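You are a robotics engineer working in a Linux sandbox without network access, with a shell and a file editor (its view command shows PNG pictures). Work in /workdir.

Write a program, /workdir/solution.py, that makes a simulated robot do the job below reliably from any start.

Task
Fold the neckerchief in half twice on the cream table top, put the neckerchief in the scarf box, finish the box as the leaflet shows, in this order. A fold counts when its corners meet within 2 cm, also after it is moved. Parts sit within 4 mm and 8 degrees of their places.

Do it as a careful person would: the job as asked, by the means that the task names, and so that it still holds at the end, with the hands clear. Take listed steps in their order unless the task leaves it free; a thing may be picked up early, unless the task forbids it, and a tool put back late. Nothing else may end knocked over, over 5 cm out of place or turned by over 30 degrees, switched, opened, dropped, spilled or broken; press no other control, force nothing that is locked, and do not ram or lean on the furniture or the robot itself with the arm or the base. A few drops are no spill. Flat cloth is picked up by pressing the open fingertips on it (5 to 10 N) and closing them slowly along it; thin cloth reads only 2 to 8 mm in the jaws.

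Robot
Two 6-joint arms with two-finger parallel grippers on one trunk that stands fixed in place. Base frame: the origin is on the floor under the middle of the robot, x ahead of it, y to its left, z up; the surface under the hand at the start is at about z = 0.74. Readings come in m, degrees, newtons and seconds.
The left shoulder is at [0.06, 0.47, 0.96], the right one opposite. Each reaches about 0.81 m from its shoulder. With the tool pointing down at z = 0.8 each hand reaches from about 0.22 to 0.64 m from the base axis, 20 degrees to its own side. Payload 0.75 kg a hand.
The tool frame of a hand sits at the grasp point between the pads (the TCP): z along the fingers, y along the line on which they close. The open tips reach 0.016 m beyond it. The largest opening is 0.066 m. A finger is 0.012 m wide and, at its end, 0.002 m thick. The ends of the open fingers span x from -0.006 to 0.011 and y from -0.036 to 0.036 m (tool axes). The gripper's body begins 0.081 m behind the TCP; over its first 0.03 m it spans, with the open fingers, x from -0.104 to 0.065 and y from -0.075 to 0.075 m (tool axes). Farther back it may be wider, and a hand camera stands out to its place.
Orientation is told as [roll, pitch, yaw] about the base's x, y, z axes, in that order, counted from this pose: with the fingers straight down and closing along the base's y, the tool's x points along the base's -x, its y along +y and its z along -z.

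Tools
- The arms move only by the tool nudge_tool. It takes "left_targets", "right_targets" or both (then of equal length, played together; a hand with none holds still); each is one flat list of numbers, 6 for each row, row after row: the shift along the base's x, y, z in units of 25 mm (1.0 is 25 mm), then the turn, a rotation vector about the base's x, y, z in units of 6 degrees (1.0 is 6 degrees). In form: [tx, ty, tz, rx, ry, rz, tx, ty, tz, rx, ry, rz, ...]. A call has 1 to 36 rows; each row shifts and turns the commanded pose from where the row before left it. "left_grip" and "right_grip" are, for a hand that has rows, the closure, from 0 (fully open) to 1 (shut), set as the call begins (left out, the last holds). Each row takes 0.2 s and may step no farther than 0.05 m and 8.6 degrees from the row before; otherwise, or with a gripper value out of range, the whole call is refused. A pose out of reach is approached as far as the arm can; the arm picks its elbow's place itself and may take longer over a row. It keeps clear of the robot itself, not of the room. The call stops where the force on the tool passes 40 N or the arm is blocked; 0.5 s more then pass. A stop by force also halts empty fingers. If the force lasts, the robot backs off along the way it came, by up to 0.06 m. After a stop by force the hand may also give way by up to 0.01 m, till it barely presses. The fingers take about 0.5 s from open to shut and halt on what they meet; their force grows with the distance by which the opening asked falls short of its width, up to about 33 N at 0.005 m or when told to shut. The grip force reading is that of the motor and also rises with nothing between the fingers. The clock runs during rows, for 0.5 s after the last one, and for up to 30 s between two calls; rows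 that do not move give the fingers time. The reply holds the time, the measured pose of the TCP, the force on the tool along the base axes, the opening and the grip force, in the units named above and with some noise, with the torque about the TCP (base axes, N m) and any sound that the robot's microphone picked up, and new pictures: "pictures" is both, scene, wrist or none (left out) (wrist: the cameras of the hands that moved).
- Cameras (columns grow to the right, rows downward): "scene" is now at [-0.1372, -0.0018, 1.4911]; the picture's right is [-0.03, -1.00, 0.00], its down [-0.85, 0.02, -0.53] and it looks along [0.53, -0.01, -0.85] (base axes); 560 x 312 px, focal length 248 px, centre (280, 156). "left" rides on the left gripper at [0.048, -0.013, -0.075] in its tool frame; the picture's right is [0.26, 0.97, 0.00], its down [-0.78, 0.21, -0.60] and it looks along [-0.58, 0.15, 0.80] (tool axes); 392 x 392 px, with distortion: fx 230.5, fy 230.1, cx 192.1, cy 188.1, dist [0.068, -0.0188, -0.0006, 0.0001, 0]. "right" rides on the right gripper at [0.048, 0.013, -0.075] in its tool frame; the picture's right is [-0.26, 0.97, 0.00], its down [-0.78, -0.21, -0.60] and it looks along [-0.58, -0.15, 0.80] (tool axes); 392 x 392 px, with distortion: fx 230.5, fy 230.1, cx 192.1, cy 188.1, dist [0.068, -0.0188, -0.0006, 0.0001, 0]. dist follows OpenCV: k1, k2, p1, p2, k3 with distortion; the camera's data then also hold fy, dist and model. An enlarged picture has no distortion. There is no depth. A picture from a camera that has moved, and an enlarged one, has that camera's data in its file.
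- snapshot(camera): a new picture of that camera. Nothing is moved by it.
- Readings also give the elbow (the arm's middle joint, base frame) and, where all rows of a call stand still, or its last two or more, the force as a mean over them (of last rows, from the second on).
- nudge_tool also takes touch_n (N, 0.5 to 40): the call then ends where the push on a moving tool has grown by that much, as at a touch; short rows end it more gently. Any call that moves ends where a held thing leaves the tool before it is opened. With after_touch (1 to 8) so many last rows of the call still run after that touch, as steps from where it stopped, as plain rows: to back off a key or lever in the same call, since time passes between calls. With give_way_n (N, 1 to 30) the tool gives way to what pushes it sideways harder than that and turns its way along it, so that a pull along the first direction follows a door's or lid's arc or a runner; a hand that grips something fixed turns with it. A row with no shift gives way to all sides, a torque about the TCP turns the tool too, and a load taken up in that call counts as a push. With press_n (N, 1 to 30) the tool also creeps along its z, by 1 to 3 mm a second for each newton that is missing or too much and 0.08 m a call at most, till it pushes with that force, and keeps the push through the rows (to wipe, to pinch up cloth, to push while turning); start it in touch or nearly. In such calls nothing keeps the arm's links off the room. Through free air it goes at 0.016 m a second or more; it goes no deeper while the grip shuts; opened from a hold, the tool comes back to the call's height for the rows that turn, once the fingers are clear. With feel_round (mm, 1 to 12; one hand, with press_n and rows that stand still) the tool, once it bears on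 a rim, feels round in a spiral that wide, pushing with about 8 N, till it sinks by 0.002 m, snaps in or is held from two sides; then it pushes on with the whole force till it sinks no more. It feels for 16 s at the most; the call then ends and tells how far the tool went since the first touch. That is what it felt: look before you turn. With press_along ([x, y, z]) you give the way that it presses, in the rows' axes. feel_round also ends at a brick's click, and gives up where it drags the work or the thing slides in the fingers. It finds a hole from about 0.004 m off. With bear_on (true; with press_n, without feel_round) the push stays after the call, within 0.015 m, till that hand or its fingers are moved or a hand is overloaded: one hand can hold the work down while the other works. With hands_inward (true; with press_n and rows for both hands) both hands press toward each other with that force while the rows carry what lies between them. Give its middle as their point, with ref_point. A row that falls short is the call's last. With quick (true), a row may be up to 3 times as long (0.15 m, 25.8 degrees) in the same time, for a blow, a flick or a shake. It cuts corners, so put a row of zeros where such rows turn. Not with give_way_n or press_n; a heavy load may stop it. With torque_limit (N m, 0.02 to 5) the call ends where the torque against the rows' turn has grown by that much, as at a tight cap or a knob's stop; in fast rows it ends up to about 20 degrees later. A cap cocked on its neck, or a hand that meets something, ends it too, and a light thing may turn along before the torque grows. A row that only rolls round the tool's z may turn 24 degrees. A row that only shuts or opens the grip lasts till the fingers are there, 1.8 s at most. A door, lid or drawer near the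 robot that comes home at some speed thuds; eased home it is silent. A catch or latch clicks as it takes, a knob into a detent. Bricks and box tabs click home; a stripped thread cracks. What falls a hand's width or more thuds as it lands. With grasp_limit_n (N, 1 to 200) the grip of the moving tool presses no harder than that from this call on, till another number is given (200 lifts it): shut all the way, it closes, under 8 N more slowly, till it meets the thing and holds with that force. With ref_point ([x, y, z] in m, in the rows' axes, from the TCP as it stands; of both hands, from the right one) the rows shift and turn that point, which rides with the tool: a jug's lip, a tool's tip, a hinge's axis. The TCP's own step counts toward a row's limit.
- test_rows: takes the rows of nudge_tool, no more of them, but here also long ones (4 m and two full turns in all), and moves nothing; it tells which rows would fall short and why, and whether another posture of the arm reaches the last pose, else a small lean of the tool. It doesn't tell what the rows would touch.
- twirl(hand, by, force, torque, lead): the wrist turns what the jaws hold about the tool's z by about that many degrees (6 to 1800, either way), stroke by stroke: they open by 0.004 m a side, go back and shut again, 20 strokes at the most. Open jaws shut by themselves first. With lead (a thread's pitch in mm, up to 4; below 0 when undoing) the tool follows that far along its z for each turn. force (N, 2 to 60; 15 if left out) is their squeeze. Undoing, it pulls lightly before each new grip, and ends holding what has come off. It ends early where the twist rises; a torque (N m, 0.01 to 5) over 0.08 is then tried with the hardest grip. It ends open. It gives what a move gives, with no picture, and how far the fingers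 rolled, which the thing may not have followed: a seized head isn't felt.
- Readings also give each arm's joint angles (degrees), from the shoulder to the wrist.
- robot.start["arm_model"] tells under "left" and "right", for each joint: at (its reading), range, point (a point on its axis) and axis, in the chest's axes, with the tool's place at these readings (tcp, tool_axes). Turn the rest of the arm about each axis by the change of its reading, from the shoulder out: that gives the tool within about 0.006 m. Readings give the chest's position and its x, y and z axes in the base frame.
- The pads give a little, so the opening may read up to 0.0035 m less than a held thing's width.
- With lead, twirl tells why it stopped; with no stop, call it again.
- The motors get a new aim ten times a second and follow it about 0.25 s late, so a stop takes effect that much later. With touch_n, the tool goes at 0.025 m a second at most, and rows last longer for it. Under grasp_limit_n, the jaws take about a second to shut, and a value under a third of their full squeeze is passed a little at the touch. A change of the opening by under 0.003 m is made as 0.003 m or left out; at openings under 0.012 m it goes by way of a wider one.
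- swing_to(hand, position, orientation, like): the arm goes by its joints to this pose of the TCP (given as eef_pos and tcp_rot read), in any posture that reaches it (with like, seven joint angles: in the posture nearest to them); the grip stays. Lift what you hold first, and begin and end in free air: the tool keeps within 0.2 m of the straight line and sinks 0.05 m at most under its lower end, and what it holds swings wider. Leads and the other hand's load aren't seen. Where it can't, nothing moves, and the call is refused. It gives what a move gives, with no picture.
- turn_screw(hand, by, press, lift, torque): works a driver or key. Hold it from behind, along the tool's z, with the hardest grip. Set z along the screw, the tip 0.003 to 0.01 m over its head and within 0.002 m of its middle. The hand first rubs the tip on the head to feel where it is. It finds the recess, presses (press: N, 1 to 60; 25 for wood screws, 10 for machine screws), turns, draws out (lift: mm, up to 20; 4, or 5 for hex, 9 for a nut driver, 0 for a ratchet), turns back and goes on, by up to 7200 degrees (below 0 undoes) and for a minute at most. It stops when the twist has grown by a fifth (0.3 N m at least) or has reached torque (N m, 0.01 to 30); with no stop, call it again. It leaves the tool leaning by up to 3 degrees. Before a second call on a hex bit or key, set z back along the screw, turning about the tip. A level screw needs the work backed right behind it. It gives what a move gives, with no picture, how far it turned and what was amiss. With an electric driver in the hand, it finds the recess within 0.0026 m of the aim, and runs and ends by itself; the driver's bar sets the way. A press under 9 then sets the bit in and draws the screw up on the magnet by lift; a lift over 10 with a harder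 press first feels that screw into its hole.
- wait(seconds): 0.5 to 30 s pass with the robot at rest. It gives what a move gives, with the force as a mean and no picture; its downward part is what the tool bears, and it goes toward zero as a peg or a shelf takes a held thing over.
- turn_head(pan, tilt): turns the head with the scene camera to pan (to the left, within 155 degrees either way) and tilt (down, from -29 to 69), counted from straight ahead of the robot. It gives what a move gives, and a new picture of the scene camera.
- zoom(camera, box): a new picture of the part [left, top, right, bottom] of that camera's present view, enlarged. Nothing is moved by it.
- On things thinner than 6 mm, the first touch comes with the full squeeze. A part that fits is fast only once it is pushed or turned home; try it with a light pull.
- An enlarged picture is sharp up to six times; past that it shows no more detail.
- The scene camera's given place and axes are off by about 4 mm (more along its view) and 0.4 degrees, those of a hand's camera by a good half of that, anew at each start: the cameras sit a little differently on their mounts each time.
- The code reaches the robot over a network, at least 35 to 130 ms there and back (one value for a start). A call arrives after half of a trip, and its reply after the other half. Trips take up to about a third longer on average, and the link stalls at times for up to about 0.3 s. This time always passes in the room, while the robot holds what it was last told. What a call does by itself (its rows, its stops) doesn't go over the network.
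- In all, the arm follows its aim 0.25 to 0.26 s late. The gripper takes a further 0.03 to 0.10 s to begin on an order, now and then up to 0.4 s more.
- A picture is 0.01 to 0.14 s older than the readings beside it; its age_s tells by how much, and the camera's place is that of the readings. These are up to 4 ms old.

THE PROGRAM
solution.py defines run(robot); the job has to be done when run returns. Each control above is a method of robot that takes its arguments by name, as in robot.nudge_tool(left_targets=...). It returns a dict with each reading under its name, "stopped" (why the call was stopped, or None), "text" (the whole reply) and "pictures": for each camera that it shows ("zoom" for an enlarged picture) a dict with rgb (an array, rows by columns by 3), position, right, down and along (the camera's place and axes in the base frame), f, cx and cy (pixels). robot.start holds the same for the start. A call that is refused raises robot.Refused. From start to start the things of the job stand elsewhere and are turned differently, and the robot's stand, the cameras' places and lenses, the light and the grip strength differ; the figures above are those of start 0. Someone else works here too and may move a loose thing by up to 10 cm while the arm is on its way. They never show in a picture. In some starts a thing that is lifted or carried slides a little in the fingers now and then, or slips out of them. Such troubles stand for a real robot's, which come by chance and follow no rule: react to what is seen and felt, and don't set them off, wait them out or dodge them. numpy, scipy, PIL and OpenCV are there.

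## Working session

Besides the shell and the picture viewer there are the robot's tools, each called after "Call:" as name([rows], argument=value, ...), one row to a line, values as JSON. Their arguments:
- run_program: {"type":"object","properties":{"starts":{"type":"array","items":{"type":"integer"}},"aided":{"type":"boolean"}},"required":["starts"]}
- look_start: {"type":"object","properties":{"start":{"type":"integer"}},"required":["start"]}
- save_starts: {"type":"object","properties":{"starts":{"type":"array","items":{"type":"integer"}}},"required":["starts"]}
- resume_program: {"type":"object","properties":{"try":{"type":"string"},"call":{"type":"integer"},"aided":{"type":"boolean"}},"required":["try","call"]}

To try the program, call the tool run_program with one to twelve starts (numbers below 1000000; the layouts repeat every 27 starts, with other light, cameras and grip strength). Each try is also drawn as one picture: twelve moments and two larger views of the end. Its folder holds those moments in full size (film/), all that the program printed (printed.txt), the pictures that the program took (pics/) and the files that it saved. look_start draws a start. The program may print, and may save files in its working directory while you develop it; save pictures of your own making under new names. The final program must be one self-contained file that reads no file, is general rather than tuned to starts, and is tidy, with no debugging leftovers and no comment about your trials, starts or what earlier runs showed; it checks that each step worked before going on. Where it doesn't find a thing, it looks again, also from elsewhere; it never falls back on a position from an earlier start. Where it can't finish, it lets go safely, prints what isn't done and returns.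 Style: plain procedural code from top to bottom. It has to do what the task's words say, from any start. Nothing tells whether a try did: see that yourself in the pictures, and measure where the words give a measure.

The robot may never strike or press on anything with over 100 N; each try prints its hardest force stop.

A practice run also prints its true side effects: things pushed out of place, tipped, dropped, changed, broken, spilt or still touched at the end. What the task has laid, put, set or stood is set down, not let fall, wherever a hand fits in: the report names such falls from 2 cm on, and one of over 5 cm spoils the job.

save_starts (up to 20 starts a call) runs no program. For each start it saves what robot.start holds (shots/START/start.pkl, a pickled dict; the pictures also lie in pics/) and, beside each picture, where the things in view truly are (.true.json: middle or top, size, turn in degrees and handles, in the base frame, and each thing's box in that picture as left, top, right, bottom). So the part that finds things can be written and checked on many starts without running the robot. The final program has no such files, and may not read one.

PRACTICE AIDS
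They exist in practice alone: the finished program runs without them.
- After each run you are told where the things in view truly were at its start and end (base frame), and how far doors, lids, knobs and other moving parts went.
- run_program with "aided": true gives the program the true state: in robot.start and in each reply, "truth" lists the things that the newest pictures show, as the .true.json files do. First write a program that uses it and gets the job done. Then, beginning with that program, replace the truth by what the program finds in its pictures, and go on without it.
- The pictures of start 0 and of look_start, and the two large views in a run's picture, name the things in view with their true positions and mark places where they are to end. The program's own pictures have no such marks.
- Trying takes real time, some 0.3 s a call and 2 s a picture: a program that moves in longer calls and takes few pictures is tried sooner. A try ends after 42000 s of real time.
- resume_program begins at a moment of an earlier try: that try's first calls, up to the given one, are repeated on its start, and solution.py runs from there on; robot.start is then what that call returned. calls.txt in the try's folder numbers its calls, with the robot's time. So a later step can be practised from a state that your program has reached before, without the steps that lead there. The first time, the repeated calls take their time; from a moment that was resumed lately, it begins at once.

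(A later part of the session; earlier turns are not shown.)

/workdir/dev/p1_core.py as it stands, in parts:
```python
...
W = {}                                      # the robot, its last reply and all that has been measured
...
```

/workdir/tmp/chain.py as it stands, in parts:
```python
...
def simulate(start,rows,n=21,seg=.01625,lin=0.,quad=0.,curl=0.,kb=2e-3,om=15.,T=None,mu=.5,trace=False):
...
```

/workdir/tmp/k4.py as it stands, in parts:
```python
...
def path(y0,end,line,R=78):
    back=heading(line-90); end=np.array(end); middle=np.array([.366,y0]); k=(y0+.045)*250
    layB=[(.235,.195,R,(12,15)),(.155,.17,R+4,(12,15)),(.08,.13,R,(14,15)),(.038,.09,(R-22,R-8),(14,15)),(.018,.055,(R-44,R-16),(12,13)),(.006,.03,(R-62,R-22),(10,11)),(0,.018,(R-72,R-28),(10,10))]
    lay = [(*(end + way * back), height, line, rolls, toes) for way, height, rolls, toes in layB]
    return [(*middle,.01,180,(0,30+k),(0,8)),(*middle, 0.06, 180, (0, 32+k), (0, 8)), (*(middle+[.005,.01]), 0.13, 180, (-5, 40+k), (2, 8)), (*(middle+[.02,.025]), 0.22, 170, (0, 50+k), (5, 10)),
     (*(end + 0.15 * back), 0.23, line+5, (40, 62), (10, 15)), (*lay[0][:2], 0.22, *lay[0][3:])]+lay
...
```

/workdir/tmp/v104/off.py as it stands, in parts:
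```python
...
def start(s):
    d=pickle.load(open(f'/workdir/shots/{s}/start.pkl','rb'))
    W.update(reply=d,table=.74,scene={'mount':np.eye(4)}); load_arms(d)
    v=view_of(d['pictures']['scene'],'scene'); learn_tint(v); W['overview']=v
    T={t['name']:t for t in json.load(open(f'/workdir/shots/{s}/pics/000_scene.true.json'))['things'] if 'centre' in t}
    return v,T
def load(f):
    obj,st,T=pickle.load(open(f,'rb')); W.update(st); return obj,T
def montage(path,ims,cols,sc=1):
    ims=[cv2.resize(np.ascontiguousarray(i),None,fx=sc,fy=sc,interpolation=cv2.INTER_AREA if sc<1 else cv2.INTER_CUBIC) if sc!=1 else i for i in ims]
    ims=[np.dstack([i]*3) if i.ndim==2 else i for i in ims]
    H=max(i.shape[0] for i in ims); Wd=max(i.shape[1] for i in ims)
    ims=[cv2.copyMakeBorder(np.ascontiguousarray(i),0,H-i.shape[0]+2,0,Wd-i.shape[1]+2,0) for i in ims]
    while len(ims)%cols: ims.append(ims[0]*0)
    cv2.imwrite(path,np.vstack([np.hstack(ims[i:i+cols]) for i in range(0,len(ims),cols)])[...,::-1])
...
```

View /workdir/tmp/a.png

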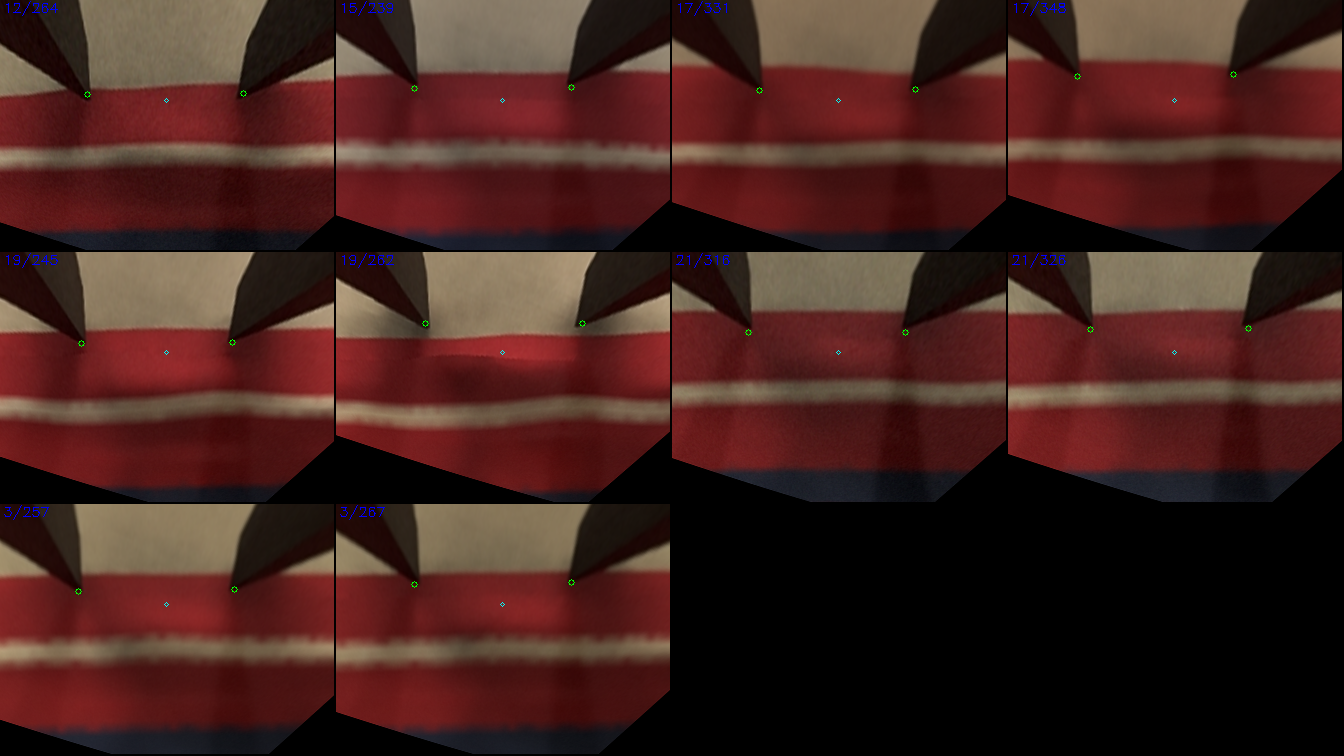

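```bash
cd /workdir; for d in runs/105_start*; do echo "== $d"; awk '/STEP first_fold/{p=1} /STEP spread/{p=0} p' $d/log.txt | grep -E "STEP|pressed|laid. MEET|ONCE|TWICE|length|pinched" | sed 's/array//g' | cut -c1-130; done
```

```text
== runs/105_start10
== runs/105_start12
357 #217 STEP first_fold
381 #234 pressed [([1.71 , 0.1  , 0.992]), ([0.562, 1.586, 1.338])]
386 #235 pinched [('left', 0.0022), ('right', 0.005)]
400 #242 laidA MEET [(6, 1, 0), (14, 3, 2)] max 399
408 #253 ONCE [ 8.054  5.826 10.168]
408 #253 ONCE [-0.466 -3.246  5.522]
408 #253 STEP second_fold
428 #263 pressed [([1.048, 0.401, 6.034])]
436 #274 ONCE [ 7.966  5.375 11.676]
436 #274 ONCE [ 0.475 -2.935  4.775]
== runs/105_start13
451 #287 STEP first_fold
470 #297 pressed [([ 0.052, -0.616, -0.094]), ([0.364, 1.008, 2.176])]
475 #298 pinched [('left', 0.002), ('right', 0.0023)]
488 #305 laidA MEET [(10, 1, 0), (24, 3, 2)] max 401
498 #316 ONCE [ 7.542  2.298 15.995]
498 #316 ONCE [ 6.13  -3.316 13.502]
== runs/105_start14
530 #298 STEP first_fold
559 #322 pressed [([ 1.036, -0.745,  0.234]), ([1.873, 1.43 , 2.718])]
564 #323 pinched [('left', 0.0021), ('right', 0.0022)]
577 #330 laidA MEET [(14, 2, 1), (34, 3, 0)] max 404
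586 #341 ONCE [ 7.609 -0.796 12.217]
586 #341 ONCE [-7.69  -1.116  0.059]
== runs/105_start15
318 #199 STEP first_fold
340 #209 pressed [([ 0.749, -1.599,  0.795]), ([3.042, 2.754, 3.188])]
346 #210 pinched [('left', 0.0023), ('right', 0.0023)]
359 #217 laidA MEET [(12, 3, 2), (17, 1, 0)] max 400
372 #228 ONCE [ 8.    -1.241 13.55 ]
372 #228 ONCE [11.786  6.324 14.878]
372 #228 STEP second_fold
392 #238 pressed [([2.748, 2.932, 7.81 ])]
397 #240 pinched [('right', 0.0023)]
416 #252 pressed [([ 1.827, -1.188,  1.65 ])]
421 #253 pinched [('left', 0.0032)]
421 #253 length 0.17400200046182596
432 #258 laidB MEET [(6, 3, 0), (9, 2, 0)] max 14
447 #272 TWICE [ 4.435  7.316 -3.605 -3.78 ] 0.2549375410913873
== runs/105_start16
449 #246 STEP first_fold
479 #270 pressed [([ 0.999, -1.072, -0.641]), ([2.068, 0.669, 0.706])]
484 #271 pinched [('left', 0.0022), ('right', 0.002)]
497 #278 laidA MEET [(12, 3, 0), (22, 2, 1)] max 398
506 #287 ONCE [ 7.444 -3.065  8.675]
506 #287 ONCE [ 9.82   1.894 12.991]
== runs/105_start17
525 #284 STEP first_fold
552 #301 pressed [([ 3.035, -2.734,  0.531]), ([1.524, 0.937, 2.042])]
558 #302 pinched [('left', 0.0021), ('right', 0.0023)]
572 #309 laidA MEET [(12, 1, 0), (31, 3, 2)] max 394
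580 #320 ONCE [ 4.657 -0.784 10.375]
580 #320 ONCE [ 6.406 -3.521 13.322]
580 #320 STEP second_fold
601 #330 pressed [([2.184, 0.349, 6.273])]
617 #347 pressed [([2.898, 5.812, 6.817])]
624 #349 pinched [('right', 0.0017)]
643 #361 pressed [([ 1.886, -2.495,  1.138])]
648 #362 pinched [('left', 0.0036)]
648 #362 length 0.1706502686254834
659 #367 laidB MEET [(5, 1, 0), (35, 2, 1)] max 65
680 #381 TWICE [  0.157  23.485  25.337 -21.275] 0.25614727153188693
== runs/105_start19
320 #198 STEP first_fold
340 #208 pressed [([ 0.579, -1.793, -0.575]), ([1.477, 2.516, 2.412])]
345 #209 pinched [('left', 0.002), ('right', 0.0022)]
358 #216 laidA MEET [(10, 1, 0), (15, 3, 2)] max 399
367 #227 ONCE [11.043  2.997 18.58 ]
367 #227 ONCE [ 4.157 -1.804 10.116]
367 #227 STEP second_fold
393 #244 pressed [([1.777, 2.956, 6.882])]
410 #261 pressed [([-0.259, -0.456,  5.811])]
418 #263 pinched [('right', 0.0)]
426 #273 ONCE [12.237  3.224 16.335]
426 #273 ONCE [ 4.129 -2.042 10.698]
== runs/105_start21
421 #248 STEP first_fold
454 #272 pressed [([ 1.398, -0.662,  0.329]), ([3.416, 1.836, 2.202])]
460 #273 pinched [('left', 0.0023), ('right', 0.0023)]
473 #280 laidA MEET [(14, 1, 0), (44, 3, 2)] max 401
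482 #291 ONCE [ 9.978  5.069 12.29 ]
482 #291 ONCE [ 8.798 -2.14  16.723]
482 #291 STEP second_fold
515 #315 pressed [([4.969, 3.375, 7.464])]
526 #325 pressed [([3.541, 1.541, 7.355])]
532 #327 pinched [('right', 0.0023)]
557 #346 pressed [([ 0.661, -3.35 ,  1.328])]
563 #347 pinched [('left', 0.0023)]
563 #347 length 0.17837718777459102
574 #352 laidB MEET [(8, 2, 1), (10, 1, 0)] max 37
590 #366 TWICE [-1.679  4.255 -5.459 -1.073] 0.25372781065088756
== runs/105_start3
367 #219 STEP first_fold
385 #229 pressed [([ 1.661, -1.526, -0.008]), ([-0.309,  2.172,  1.45 ])]
391 #230 pinched [('left', 0.0022), ('right', 0.0022)]
404 #237 laidA MEET [(15, 3, 2), (18, 1, 0)] max 399
413 #246 ONCE [ 5.297 -3.706 13.771]
413 #246 ONCE [ 9.727  4.443 11.386]
413 #246 STEP second_fold
431 #256 pressed [([3.203, 2.968, 6.28 ])]
441 #266 pressed [([3.424, 2.883, 6.209])]
446 #268 pinched [('right', 0.002)]
465 #280 pressed [([ 0.937, -0.562,  0.771])]
471 #281 pinched [('left', 0.0025)]
471 #281 length 0.17439141506706737
482 #286 laidB MEET [(9, 3, 2), (20, 1, 0)] max 38
498 #298 TWICE [ 6.863 -4.897 -3.809 -9.601] 0.2616962524654832
== runs/105_start4
== runs/105_start7
```

```bash
cd /workdir; python3 tmp/fc.py 105; cat tmp/us.py; cat dev/p3_see.py | sed -n 1,171p | grep -n "^def \|^[A-Z_]* =" ; grep -n "^def \|^[A-Z_]* =" dev/p4_gifts.py dev/p5_lid.py dev/p2_calib.py
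```

```text
105_12 217 n44 x0.25 c2 T15(z 7) m0.13 dr10 gap  4 tip14 | x0.26 c1 T 7(z 1) m0.05 dr 7 gap  3 tip 9 | x0.64 c0 T 7(z 0) m0.06 dr 5 gap  8 tip 5 | x0.65 c3 T72(z 0) m1.05 dr36 gap  7 tip42
105_13 252 n42 x0.24 c1 T12(z 0) m0.05 dr 7 gap  4 tip10 | x0.24 c2 T 3(z 0) m0.05 dr 8 gap  2 tip 5 | x0.64 c3 T37(z 3) m0.83 dr35 gap  9 tip43 | x0.65 c0 T70(z 0) m0.94 dr39 gap  7 tip45
105_13 287 n46 x0.24 c1 T38(z 0) m0.29 dr17 gap 12 tip28 | x0.24 c2 T 4(z 0) m0.04 dr 5 gap -0 tip 5 | x0.63 c3 T 9(z 9) m0.03 dr 5 gap  4 tip 5 | x0.64 c0 T37(z 0) m0.37 dr15 gap  9 tip22
105_14 298 n47 x0.24 c0 T 6(z 3) m0.05 dr 6 gap  3 tip 8 | x0.24 c1 T35(z 0) m0.38 dr30 gap 13 tip44 | x0.63 c2 T10(z 0) m0.07 dr 9 gap  4 tip14 | x0.64 c3 T69(z 0) m0.61 dr 3 gap 36 tip56
105_14 377 n44    -- | x0.28 c0 T 3(z 0) m0.04 dr 1 gap  5 tip 5 | x0.64 c2 T 6(z 0) m0.10 dr 9 gap  9 tip 9 | x0.66 c3 T28(z 5) m0.46 dr 6 gap 25 tip29
105_15 199 n49 x0.20 c0 T10(z 0) m0.36 dr 9 gap 13 tip21 | x0.24 c3 T29(z 0) m0.29 dr18 gap 11 tip27 | x0.59 c1 T 9(z 0) m0.03 dr 4 gap  7 tip11 | x0.63 c2 T 7(z 0) m0.02 dr 2 gap  4 tip 4
105_16 246 n49 x0.25 c3 T 4(z 0) m0.02 dr 3 gap  5 tip 6 | x0.26 c2 T 3(z 0) m0.02 dr 2 gap  4 tip 6 | x0.66 c0 T19(z 0) m0.24 dr11 gap  6 tip16 | x0.66 c1 T19(z11) m0.04 dr 4 gap  3 tip 7
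105_17 284 n49 x0.22 c1 T 3(z 0) m0.06 dr 6 gap  2 tip 6 | x0.22 c2 T13(z 9) m0.31 dr 2 gap  6 tip 7 | x0.61 c3 T23(z 0) m0.14 dr 2 gap 17 tip18 | x0.62 c0 T 2(z 0) m0.08 dr 1 gap  7 tip 8
105_19 198 n47 x0.24 c1 T36(z 0) m0.34 dr12 gap 13 tip23 | x0.24 c2 T37(z 0) m0.51 dr15 gap 15 tip29 | x0.63 c0 T 1(z 0) m0.05 dr 1 gap  8 tip 9 | x0.63 c3 T 4(z 4) m0.05 dr 0 gap  1 tip 1
105_21 248 n49 x0.23 c1 T11(z 3) m0.05 dr 7 gap  2 tip 9 | x0.24 c2 T13(z 0) m0.04 dr 6 gap  3 tip11 | x0.62 c3 T35(z18) m0.16 dr 2 gap 15 tip17 | x0.63 c0 T 7(z 4) m0.02 dr 2 gap  1 tip 3
105_3 219 n49 x0.24 c3 T35(z 0) m0.30 dr19 gap  7 tip27 | x0.25 c0 T12(z 0) m0.08 dr 8 gap  0 tip12 | x0.63 c2 T 7(z 5) m0.02 dr 2 gap  6 tip 6 | x0.64 c1 T 8(z 1) m0.03 dr 1 gap  7 tip 9
import sys,glob,re
for d in sorted(glob.glob('/workdir/runs/%s_start*'%sys.argv[1]),key=lambda d:int(d.split('start')[1])):
    if len(sys.argv)>2 and d.split('start')[1] not in sys.argv[2:]: continue
    out=[]
    for l in open(d+'/log.txt'):
        p=l.split()
        if len(p)<3: continue
        k=p[2]
        if k=='STEP': out.append('\n   %s %s'%(p[1],p[3].replace('spread_','').upper()))
        elif k=='NODES': out.append('n%s/%s'%(p[3],p[4]))
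        elif k=='HOLD': out.append(p[3][0]+('C' if p[4]=='corner' else 'b'))
        elif k=='lifted': out.append('w'+'/'.join('%d'%round(float(x)*1e4) for x in re.findall(r'[\d.]+',' '.join(p[3:]))))
        elif k=='TRAILED' and p[3]!='MEET': out.append('~')
        elif k=='MARK' and p[3]=='PC': out.append('PC')
        elif k=='taut': out.append('t%d'%float(re.findall(r'[\d.]+',l)[-1]))
        elif k=='edge': out.append('len%.2f'%float(p[4]))
        elif k in('TROUBLE','EXC') and 'not folded' not in l: out.append('!'+' '.join(p[3:])[:90])
        elif k=='!!': out.append('!!'+('slip' if 'left the tool' in l else 'force' if 'force' in l else 'short' if 'short' in l else ' '.join(p[3:])[:40]))
        elif k=='close' and p[3]=='look' and float(p[-1])>=.6: out.append('cl%s'%p[-1])
        elif k in('laidA','laidB','BOXED','END') and p[3]=='MEET':
            n=re.findall(r'\((\d+),',l); out.append('%s[%s]'%(k,'/'.join(n) if k=='laidA' else p[-1]))
        elif k=='STATE' and p[3]=='MEET':
            n=re.findall(r'\((\d+),',l)
            if int(n[1])<50: out.append('S[%s/%s]'%('/'.join(n),p[-1]))
        elif k in('ONCE','TWICE'): out.append(k+str([round(float(x)) for x in re.findall(r'-?[\d.]+(?:e[+-]\d+)?|inf',l.split('[')[1].split(']')[0].replace('inf','999'))]).replace(' ',''))
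        elif k=='DONE' and p[3]!='calibrate': out.append('DONE:'+p[3])
    print(d.split('/')[-1],' '.join(out))
7:GIFTS = {
14:SEAMS = {"ring case": 0.0185, "lip balm": 0.0185}
16:ROUNDING = 0.002                            # radius of the gifts' edges
17:COMPASS = np.array([heading(angle) for angle in range(0, 360, 10)])
20:def gift_mask(view, name):
33:def pixel_size(view, point):
37:def gift_patches(view, name):
58:def spread_of(view, points, rounding=0.0):
63:def gift_misses(view, size, T, pixels):
70:def lenient(misses):
76:def fit_gift(view, size, xy, pixels, height=0.0):
85:def table_middle():
90:def survey():
115:def cloth_red(view, rgb=None):
120:def support(view, pixels):
130:def stances(name):
139:def top_shows(view, name, own):
157:def gift_in(view, name, near, within):
dev/p4_gifts.py:5:PLATE = [-0.325, 0.0, 0.0, 0.5, 1.0, 0.11]  # blocks: x, y, yaw, half length, half width, height
dev/p4_gifts.py:8:def carton_blocks(name):
dev/p4_gifts.py:15:def box_parts():
dev/p4_gifts.py:23:def blocks_but(*skipped):
dev/p4_gifts.py:31:def clearance(points, blocks):
dev/p4_gifts.py:40:def gripper_points(T, width):
dev/p4_gifts.py:48:def touch_down(hand, force=3.0, **options):
dev/p4_gifts.py:52:def lift(hands, by, **options):
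dev/p4_gifts.py:56:def back_off(hand, by):
dev/p4_gifts.py:61:def sink(hand, goal, stalls):
dev/p4_gifts.py:80:def release(hand, by=0.016):
dev/p4_gifts.py:85:def set_down(hand, goal):
dev/p4_gifts.py:95:def unload():
dev/p4_gifts.py:103:def over_all(hand, goal, **options):
dev/p4_gifts.py:115:GIFT_SQUEEZE = 15
dev/p4_gifts.py:118:def grip_pose(gift, grip):
dev/p4_gifts.py:125:def grip_width(gift, grip):
dev/p4_gifts.py:129:def pose_cost(hand, T, width, blocks, room):
dev/p4_gifts.py:137:def plan_grip(hand, gift, turns, leans, heights):
dev/p4_gifts.py:152:def any_grip(hand, gift):
dev/p4_gifts.py:156:def holds(hand, width):
dev/p4_gifts.py:160:def take_gift(hand, gift, grip):
dev/p4_gifts.py:197:def low_path(hand, gift, held, now, goal):
dev/p4_gifts.py:218:def carry_gift(hand, gift, held, goal):
dev/p4_gifts.py:231:def righting(T, gift, spin):
dev/p4_gifts.py:239:def plan_righting(gift):
dev/p4_gifts.py:253:def stand_up(gift, hand, grip, spin):
dev/p4_gifts.py:263:def free_spot(hand, gift, grip, price, suits):
dev/p4_gifts.py:284:def move_gift(hand, gift, price, suits=bool):
dev/p4_gifts.py:297:def locate_gift(name):
dev/p4_gifts.py:305:def search_gift(name):
dev/p4_gifts.py:320:def in_cloth_zone(xy, margin=0.0):
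dev/p4_gifts.py:326:def clear_the_table():
dev/p4_gifts.py:342:def pocket_place(name):
dev/p4_gifts.py:346:def push_home(hand, held, goal, rim, home):
dev/p4_gifts.py:370:def seat_gift(gift, grip):
dev/p4_gifts.py:384:def press_down(name):
dev/p4_gifts.py:396:def off_seat(view, name):
dev/p4_gifts.py:408:def forward_gift(name):
dev/p4_gifts.py:435:def pack_gifts():
dev/p5_lid.py:6:LID_HOME = BOX_HIGH + 0.002 - LID_HIGH      # height of the lid's rim when it sits on the box
dev/p5_lid.py:9:def lid_marks(eye):
dev/p5_lid.py:23:def fit_lid(view, T, spread, reaches_px):
dev/p5_lid.py:55:def over_box(xy):
dev/p5_lid.py:59:def locate_lid():
dev/p5_lid.py:71:def lid_in_hand(hand, held, spread=(0.05, 0.005, 0.03, 0.004, 0.004, 0.001)):
dev/p5_lid.py:79:def knot_grips(hand, lid):
dev/p5_lid.py:91:def take_lid(hand, lid, T):
dev/p5_lid.py:111:def carry_lid(hand, held, frames, step=0.02):
dev/p5_lid.py:120:def lid_to_middle(hand, held):
dev/p5_lid.py:137:def put_lid_on(held):
dev/p5_lid.py:151:def close_box():
dev/p2_calib.py:5:def block(length, width, low, high):
dev/p2_calib.py:11:SHAPES = {"box": block(0.308, 0.248, 0.0, BOX_HIGH), "lid": block(0.318, 0.258, 0.0, LID_HIGH)}
dev/p2_calib.py:14:def find_carton(name, view):
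dev/p2_calib.py:35:def outline_edges(view, corners, reach, T=None):
dev/p2_calib.py:71:def edge_misses(view, corners, edges, T=None):
dev/p2_calib.py:76:def carton_corners(name, place, table=None):
dev/p2_calib.py:80:def locate_carton(name):
dev/p2_calib.py:95:def nudged(T, x):
dev/p2_calib.py:99:def match_outline(view, corners):
dev/p2_calib.py:111:def aimed_pose(hand, target, yaw, lean, distance):
dev/p2_calib.py:118:def survey_poses(hand, target):
dev/p2_calib.py:131:def adjust(views):
dev/p2_calib.py:165:def lay_out():
dev/p2_calib.py:178:def calibrate():
```

```bash
cd /workdir; cat > tmp/chain5.py <<'EOF'
import sys; sys.path.insert(0,'tmp')
from chain import *
np.set_printoptions(precision=2,suppress=True,linewidth=220)
tail=[(.038,.09),(.018,.055),(.006,.03),(0,.018)]
C={'F2':[(.235,.195),(.155,.17),(.08,.13)]+tail,
   'F2+10':[(.235,.205),(.155,.18),(.08,.13)]+tail,
   'F2+20':[(.235,.215),(.155,.18),(.08,.13)]+tail,
   'F2flat':[(.235,.2),(.155,.195),(.08,.14)]+tail,
   'F2flat2':[(.235,.205),(.145,.19),(.08,.125)]+tail,
   'F2fast':[(.235,.205),(.125,.175),(.06,.11),(.028,.07),(.012,.04),(.003,.022),(0,.018)],
   'F1':[(.235,.185),(.155,.165),(.08,.13)]+tail,
   'F1+15':[(.235,.2),(.155,.175),(.08,.13)]+tail,
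   }
sags=(0,.007,.014)
way=np.array([np.array(p)-[0,s] for p in C.values() for s in sags]); way[...,1]=np.maximum(way[...,1],.01)
print(list(C))
for lin,quad in((2,0),(1,3)):
    for n in (11,):
        o=simulate(way[:,0].copy(),way[:,1:],n=n,lin=lin,quad=quad,T=1.8); print(lin,quad,n)
        for k in('slope','len','t'): print(' ',k.ljust(5),' | '.join(' '.join('%4.0f'%(v*(1 if k=='slope' else 1000)) for v in r) for r in o[k].reshape(-1,3)))
EOF
time python3 tmp/chain5.py; grep -h "hang[AB] \[" runs/105_*/log.txt | cut -c1-140;  grep -h -B1 "hang[AB] \[" runs/105_*/log.txt | grep bar | cut -c1-140
```

```text
['F2', 'F2+10', 'F2+20', 'F2flat', 'F2flat2', 'F2fast', 'F1', 'F1+15']
2 0 11
  slope   33   26    0 |   26   33   30 |   25   32   33 |   18   22   29 |   26   31   37 |   40   45   46 |   29    0    0 |   30   33    6
  len    144  155  150 |  140  151  162 |  139  151  161 |  129  139  149 |  140  150  158 |  134  144  150 |  147  145  162 |  142  151  163
  t      284  236   56 |  318  290  254 |  322  296  266 |  356  334  308 |  336  318  294 |  314  296  274 |  246    0    0 |  304  268  158
1 3 11
  slope   32   26    0 |   26   32   30 |   25   31   32 |   18   22   28 |   25   30   36 |   38   43   44 |   28    0    0 |   29   32    7
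  len    145  155  150 |  142  151  163 |  142  151  162 |  132  141  150 |  142  151  161 |  138  147  150 |  148  146  161 |  144  151  164
  t      282  234   56 |  316  288  252 |  320  294  264 |  354  332  308 |  336  316  292 |  314  294  272 |  244    0    0 |  302  268  158
395 #239 hangA [ 0.621  0.16   0.764  0.624  0.145  0.751  0.607 -0.238  0.745  0.612 -0.229  0.768] 0.12
484 #302 hangA [ 0.602  0.156  0.769  0.604  0.147  0.751  0.608 -0.24   0.745  0.627 -0.228  0.768] 0.14
573 #327 hangA [ 0.593  0.152  0.748  0.598 -0.236  0.744  0.596 -0.247  0.765  0.583  0.127  0.779] 0.15
354 #214 hangA [ 0.598  0.19   0.75   0.617  0.182  0.77   0.615 -0.209  0.766  0.614 -0.194  0.75 ] 0.13
429 #256 hangB [0.636 0.124 0.756 0.627 0.127 0.765 0.585 0.076 0.741 0.585 0.079 0.742] 0.09
493 #275 hangA [ 0.589 -0.25   0.763  0.632  0.126  0.775  0.609  0.143  0.751  0.589 -0.248  0.744] 0.14
567 #306 hangA [ 0.617  0.153  0.768  0.613  0.148  0.751  0.579 -0.234  0.75   0.596 -0.219  0.781] 0.11
656 #365 hangB [0.654 0.051 0.782 0.652 0.051 0.783 0.637 0.053 0.747 0.6   0.071 0.75 ] 0.08
354 #213 hangA [ 0.605  0.157  0.764  0.604  0.15   0.748  0.609 -0.235  0.745  0.628 -0.233  0.766] 0.12
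469 #277 hangA [ 0.615  0.161  0.767  0.605  0.151  0.749  0.605 -0.237  0.744  0.625 -0.216  0.776] 0.11
571 #350 hangB [0.652 0.069 0.769 0.635 0.059 0.761 0.618 0.039 0.748 0.598 0.052 0.761] 0.09
400 #234 hangA [ 0.611  0.145  0.746  0.617  0.143  0.769  0.613 -0.245  0.766  0.61  -0.235  0.746] 0.11
478 #284 hangB [0.636 0.068 0.75  0.62  0.08  0.751 0.582 0.042 0.741 0.595 0.048 0.741] 0.08
395 #238 bar [array([2., 3., 2.]), array([ 2., -1.,  1.])] [0.002, 0.0022]
484 #301 bar [array([2., 2., 3.]), array([1., 0., 1.])] [0.002, 0.0023]
573 #326 bar [array([2., 1., 1.]), array([ 1., -0.,  2.])] [0.0022, 0.0022]
354 #213 bar [array([2., 2., 2.]), array([3., 0., 5.])] [0.0023, 0.0023]
429 #255 bar [array([ 1., -0., -6.]), array([  2.,  -0., -13.])] [0.0035, 0.002]
493 #274 bar [array([2., 1., 3.]), array([ 3., -3.,  1.])] [0.0022, 0.002]
567 #305 bar [array([4., 2., 3.]), array([ 3., -2.,  5.])] [0.0023, 0.0023]
656 #364 bar [array([-1.,  2., -6.]), array([ 0.,  3., -7.])] [0.0034, 0.0015]
354 #212 bar [array([2., 1., 1.]), array([ 2., -3., -0.])] [0.0021, 0.0022]
469 #276 bar [array([3., 4., 1.]), array([ 3., -2.,  2.])] [0.0023, 0.0023]
571 #349 bar [array([-0.,  2., -6.]), array([-0.,  2., -4.])] [0.0019, 0.0023]
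400 #233 bar [array([3., 3., 2.]), array([ 2., -3.,  2.])] [0.0022, 0.0022]
478 #283 bar [array([-2., -1., -5.]), array([-0.,  3., -6.])] [0.0022, 0.0017]
real	0m2.055s
user	0m2.128s
sys	0m0.008s
```

```bash
cd /workdir; cat > tmp/chain6.py <<'EOF'
import sys; sys.path.insert(0,'tmp')
from chain import *
np.set_printoptions(precision=2,suppress=True,linewidth=220)
def stretch(way,f):
    way=np.array(way); t=np.arange(1,14)/f
    return np.stack([np.interp(t,np.arange(len(way)),way[:,k]) for k in (0,1)],1)
C={'opt':[(.524,.396),(.405,.36),(.484,.407),(.618,.413),(.491,.368),(.43,.247),(.439,.113),(.329,.034),(.262,.018)],
   'simple':[(.52,.4),(.4,.39),(.49,.4),(.615,.41),(.49,.365),(.435,.245),(.43,.115),(.33,.04),(.262,.018)],
   's2':[(.52,.4),(.4,.39),(.48,.4),(.61,.41),(.5,.36),(.44,.24),(.41,.11),(.32,.04),(.262,.018)],
   's3':[(.5,.4),(.38,.39),(.34,.39),(.46,.4),(.59,.41),(.49,.35),(.44,.23),(.41,.11),(.32,.04),(.262,.018)],
   's4':[(.5,.4),(.38,.39),(.36,.39),(.48,.4),(.6,.41),(.52,.34),(.46,.22),(.42,.11),(.32,.04),(.262,.018)],
   's5':[(.34,.4),(.46,.4),(.59,.41),(.52,.34),(.46,.22),(.42,.11),(.32,.04),(.262,.018)],
   's6':[(.48,.4),(.36,.39),(.44,.4),(.57,.41),(.52,.35),(.46,.23),(.42,.11),(.32,.04),(.262,.018)],
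   }
F=(1,1.15,1.3)
st=np.array([w[0] for w in C.values() for f in F]); rows=np.array([stretch(w,f) for w in C.values() for f in F])
print(list(C))
for lin,quad,n in((2,0,22),(1,3,22),(1.5,1.5,21)):
        o=simulate(st,rows,n=n,lin=lin,quad=quad,T=2.9); print(lin,quad,n)
        for k in('slope','len','far'): print(' ',k.ljust(5),' | '.join(' '.join('%4.0f'%(v*(1 if k=='slope' else 1000)) for v in r) for r in o[k].reshape(-1,3)))
EOF
time python3 tmp/chain6.py
```

```text
['opt', 'simple', 's2', 's3', 's4', 's5', 's6']
2 0 22
  slope  113   33   62 |  109   29   63 |  102   24   61 |   80   61   43 |   73   54   43 |   80   44   23 |  -31   19   55
  len    355  355  340 |  355  355  342 |  355  355  355 |  355  355  340 |  355  355  355 |  355  355  355 |  289  355  355
  far    661  657  709 |  665  655  708 |  663  661  705 |  706  697  713 |  727  712  723 |  706  683  676 |  622  628  686
1 3 22
  slope   99   35   63 |   91   28   63 |   -6   23   62 |   80   51   47 |  -21   21   46 |  -14   18   15 |  -33    2   28
  len    355  355  346 |  355  355  348 |  355  355  355 |  355  355  352 |  355  355  355 |  355  355  355 |  260  257  355
  far    646  648  686 |  650  650  686 |  643  648  682 |  662  661  674 |  660  676  687 |  653  643  663 |  593  617  660
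1.5 1.5 21
  slope   95   46   56 |   92   38   57 |   90   36   56 |   78   60   40 |   71   54   39 |   72   35   39 |   -9   13   49
  len    338  338  320 |  338  338  324 |  338  338  337 |  338  338  324 |  338  338  338 |  338  338  338 |  273  306  338
  far    655  650  697 |  658  647  696 |  654  647  693 |  684  673  688 |  702  688  699 |  686  665  658 |  628  645  671
real	0m5.568s
user	0m5.650s
sys	0m0.008s
```

```bash
cd /workdir; python3 - <<'EOF'
import json
for s in range(27):
    T=json.load(open(f'shots/{s}/pics/000_scene.true.json'))['things']
    for t in T:
        if 'leaflet' in t['name'] and 'centre' in t: print(s,t['centre'],t['size'],t.get('turn',t.get('yaw')),end=' | ')
print(); print(t.keys())
EOF
sed -n 160,217p dev/p2_calib.py
```

```text
6 [0.778, -0.477, 0.873] [0.42, 0.193, 0.265] -95.0 | 11 [0.786, -0.164, 0.873] [0.42, 0.193, 0.265] -92.0 | 12 [0.819, -0.439, 0.873] [0.42, 0.193, 0.265] -83.0 | 20 [0.798, -0.207, 0.873] [0.42, 0.193, 0.265] -89.0 | 
dict_keys(['name', 'centre', 'size', 'yaw', 'tilt', 'foot_top_z', 'box'])
        W[camera].update(found)
    W.update(places, table=table)
    return float(np.median(abs(misses(z)))), sum(len(edges) for _, _, edges in views)


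def lay_out():
    """Notes where the table begins, and the y on which the cloth is spread: between box and lid, ahead of the robot."""
    W["middle"] = W["box"][1] + 0.385
    free = carton_corners("box", W["box"])[:, 1].max() + 0.23, carton_corners("lid", W["lid"])[:, 1].min() - 0.23
    W["cloth middle"] = float(np.clip(0.0, *free) if free[0] < free[1] else np.mean(free))
    W["fold line"] = float(max(np.clip(free[1], -0.075, -0.045), free[0] - 0.025))
    W["cloth high"] = 0.05
    view = look()
    red, blue, light = colour(view, plan_of(view, (0.2, W["middle"] - 0.2), (0.3, W["middle"] + 0.3), 0.0, 0.004)[0])
    cream = ((np.hypot(red, blue) < 0.12) & (light > -0.4)).mean(1) > 0.3
    W["near"] = 0.2 + 0.004 * int(np.flatnonzero(np.r_[True, ~cream[:-5]]).max())


def calibrate():
    """Looks at the box and the lid with all three cameras, and from that finds how the readings are off."""
    target = {"left": "lid", "right": "box"}
    for attempt in range(4):
        park(*HANDS)
        head = W["robot"].turn_head(pan=(0, 0, 6, -6)[attempt], tilt=(44, 48, 50, 50)[attempt])
        learn_tint(view_of(head["pictures"]["scene"], "scene"))
        views = []
        for name in SHAPES:
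            place, view = locate_carton(name)
            if place is not None:
                W[name] = place
                views.append((view, name, outline_edges(view, carton_corners(name, place), 6)))
        if len(views) < 2:
            continue
        tours = {hand: survey_poses(hand, above(W[target[hand]], 0.02)) for hand in HANDS}
        seen = {hand: 0 for hand in HANDS}
        for k in range(max(map(len, tours.values()))):
            goals = {hand: tour[k] for hand, tour in tours.items() if k < len(tour)}
            swing(goals, rest=3, pictures="wrist", grips={hand: JAWS for hand in goals})
            for hand in goals:
                view, name = hand_view(hand), target[hand]
                if k == 0:
                    learn_tint(view)
                edges = match_outline(view, carton_corners(name, W[name]))
                if edges is not None:
                    views.append((view, name, edges))
                    seen[hand] += 1
        park(*HANDS)
        again = {name: locate_carton(name)[0] for name in SHAPES}
        if any(place is None or dist(place[:2], W[name][:2]) > 0.002 for name, place in again.items()):
            continue
        if min(seen.values()) < 5:
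            continue
        miss, count = adjust(views)
        note("calibrated", seen, miss, count)
        if miss < 0.4 and count > 500:
            lay_out()
            return
    raise Trouble("the box and the lid were not seen clearly")
```

```bash
cd /workdir; python3 - <<'EOF'
import glob,pickle,sys
sys.path.insert(0,'dev')
from off import *
ims=[]
for s in (6,11,12,20,21,3):
    v,T=start(s); ims.append(v['rgb'])
montage('tmp/a.png',ims,3,.85)
for d in sorted(glob.glob('runs/105_start*')):
    f=sorted(glob.glob(d+'/[0-9]*_state.pkl'))[0]; v,T=load(f)
    print(d,[(k,t.get('centre'),t.get('size'),t.get('yaw')) for k,t in T.items() if 'leaf' in k and 'centre' in t],round(W['near'],3),round(W['cloth middle'],3))
EOF
```

```text
runs/105_start10 [('leaflet', [0.755, -0.339, 0.873], [0.42, 0.193, 0.265], -96.0)] 0.224 -0.029
runs/105_start12 [('leaflet', [0.819, -0.439, 0.873], [0.42, 0.193, 0.265], -83.0)] 0.24 -0.011
runs/105_start13 [('leaflet', [0.801, -0.397, 0.873], [0.42, 0.193, 0.265], -90.0)] 0.216 0.0
runs/105_start14 [('leaflet', [0.809, -0.38, 0.873], [0.42, 0.193, 0.265], -90.0)] 0.22 0.0
runs/105_start15 [('leaflet', [0.803, -0.152, 0.873], [0.42, 0.193, 0.265], -93.0)] 0.22 0.024
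runs/105_start16 [('leaflet', [0.809, -0.43, 0.873], [0.42, 0.193, 0.265], -90.0)] 0.224 -0.059
runs/105_start17 [('leaflet', [0.797, -0.288, 0.873], [0.42, 0.193, 0.265], -90.0)] 0.216 0.0
runs/105_start19 [('leaflet', [0.753, -0.485, 0.873], [0.42, 0.193, 0.265], -81.0)] 0.216 -0.004
runs/105_start21 [('leaflet', [0.762, -0.355, 0.873], [0.42, 0.193, 0.265], -89.0)] 0.216 -0.023
runs/105_start3 [('leaflet', [0.805, -0.263, 0.873], [0.42, 0.193, 0.265], -87.0)] 0.224 0.0
runs/105_start4 [('leaflet', [0.79, -0.269, 0.873], [0.42, 0.193, 0.265], -89.0)] 0.224 0.07
runs/105_start7 [('leaflet', [0.804, -0.288, 0.873], [0.42, 0.193, 0.265], -92.0)] 0.22 -0.014
```

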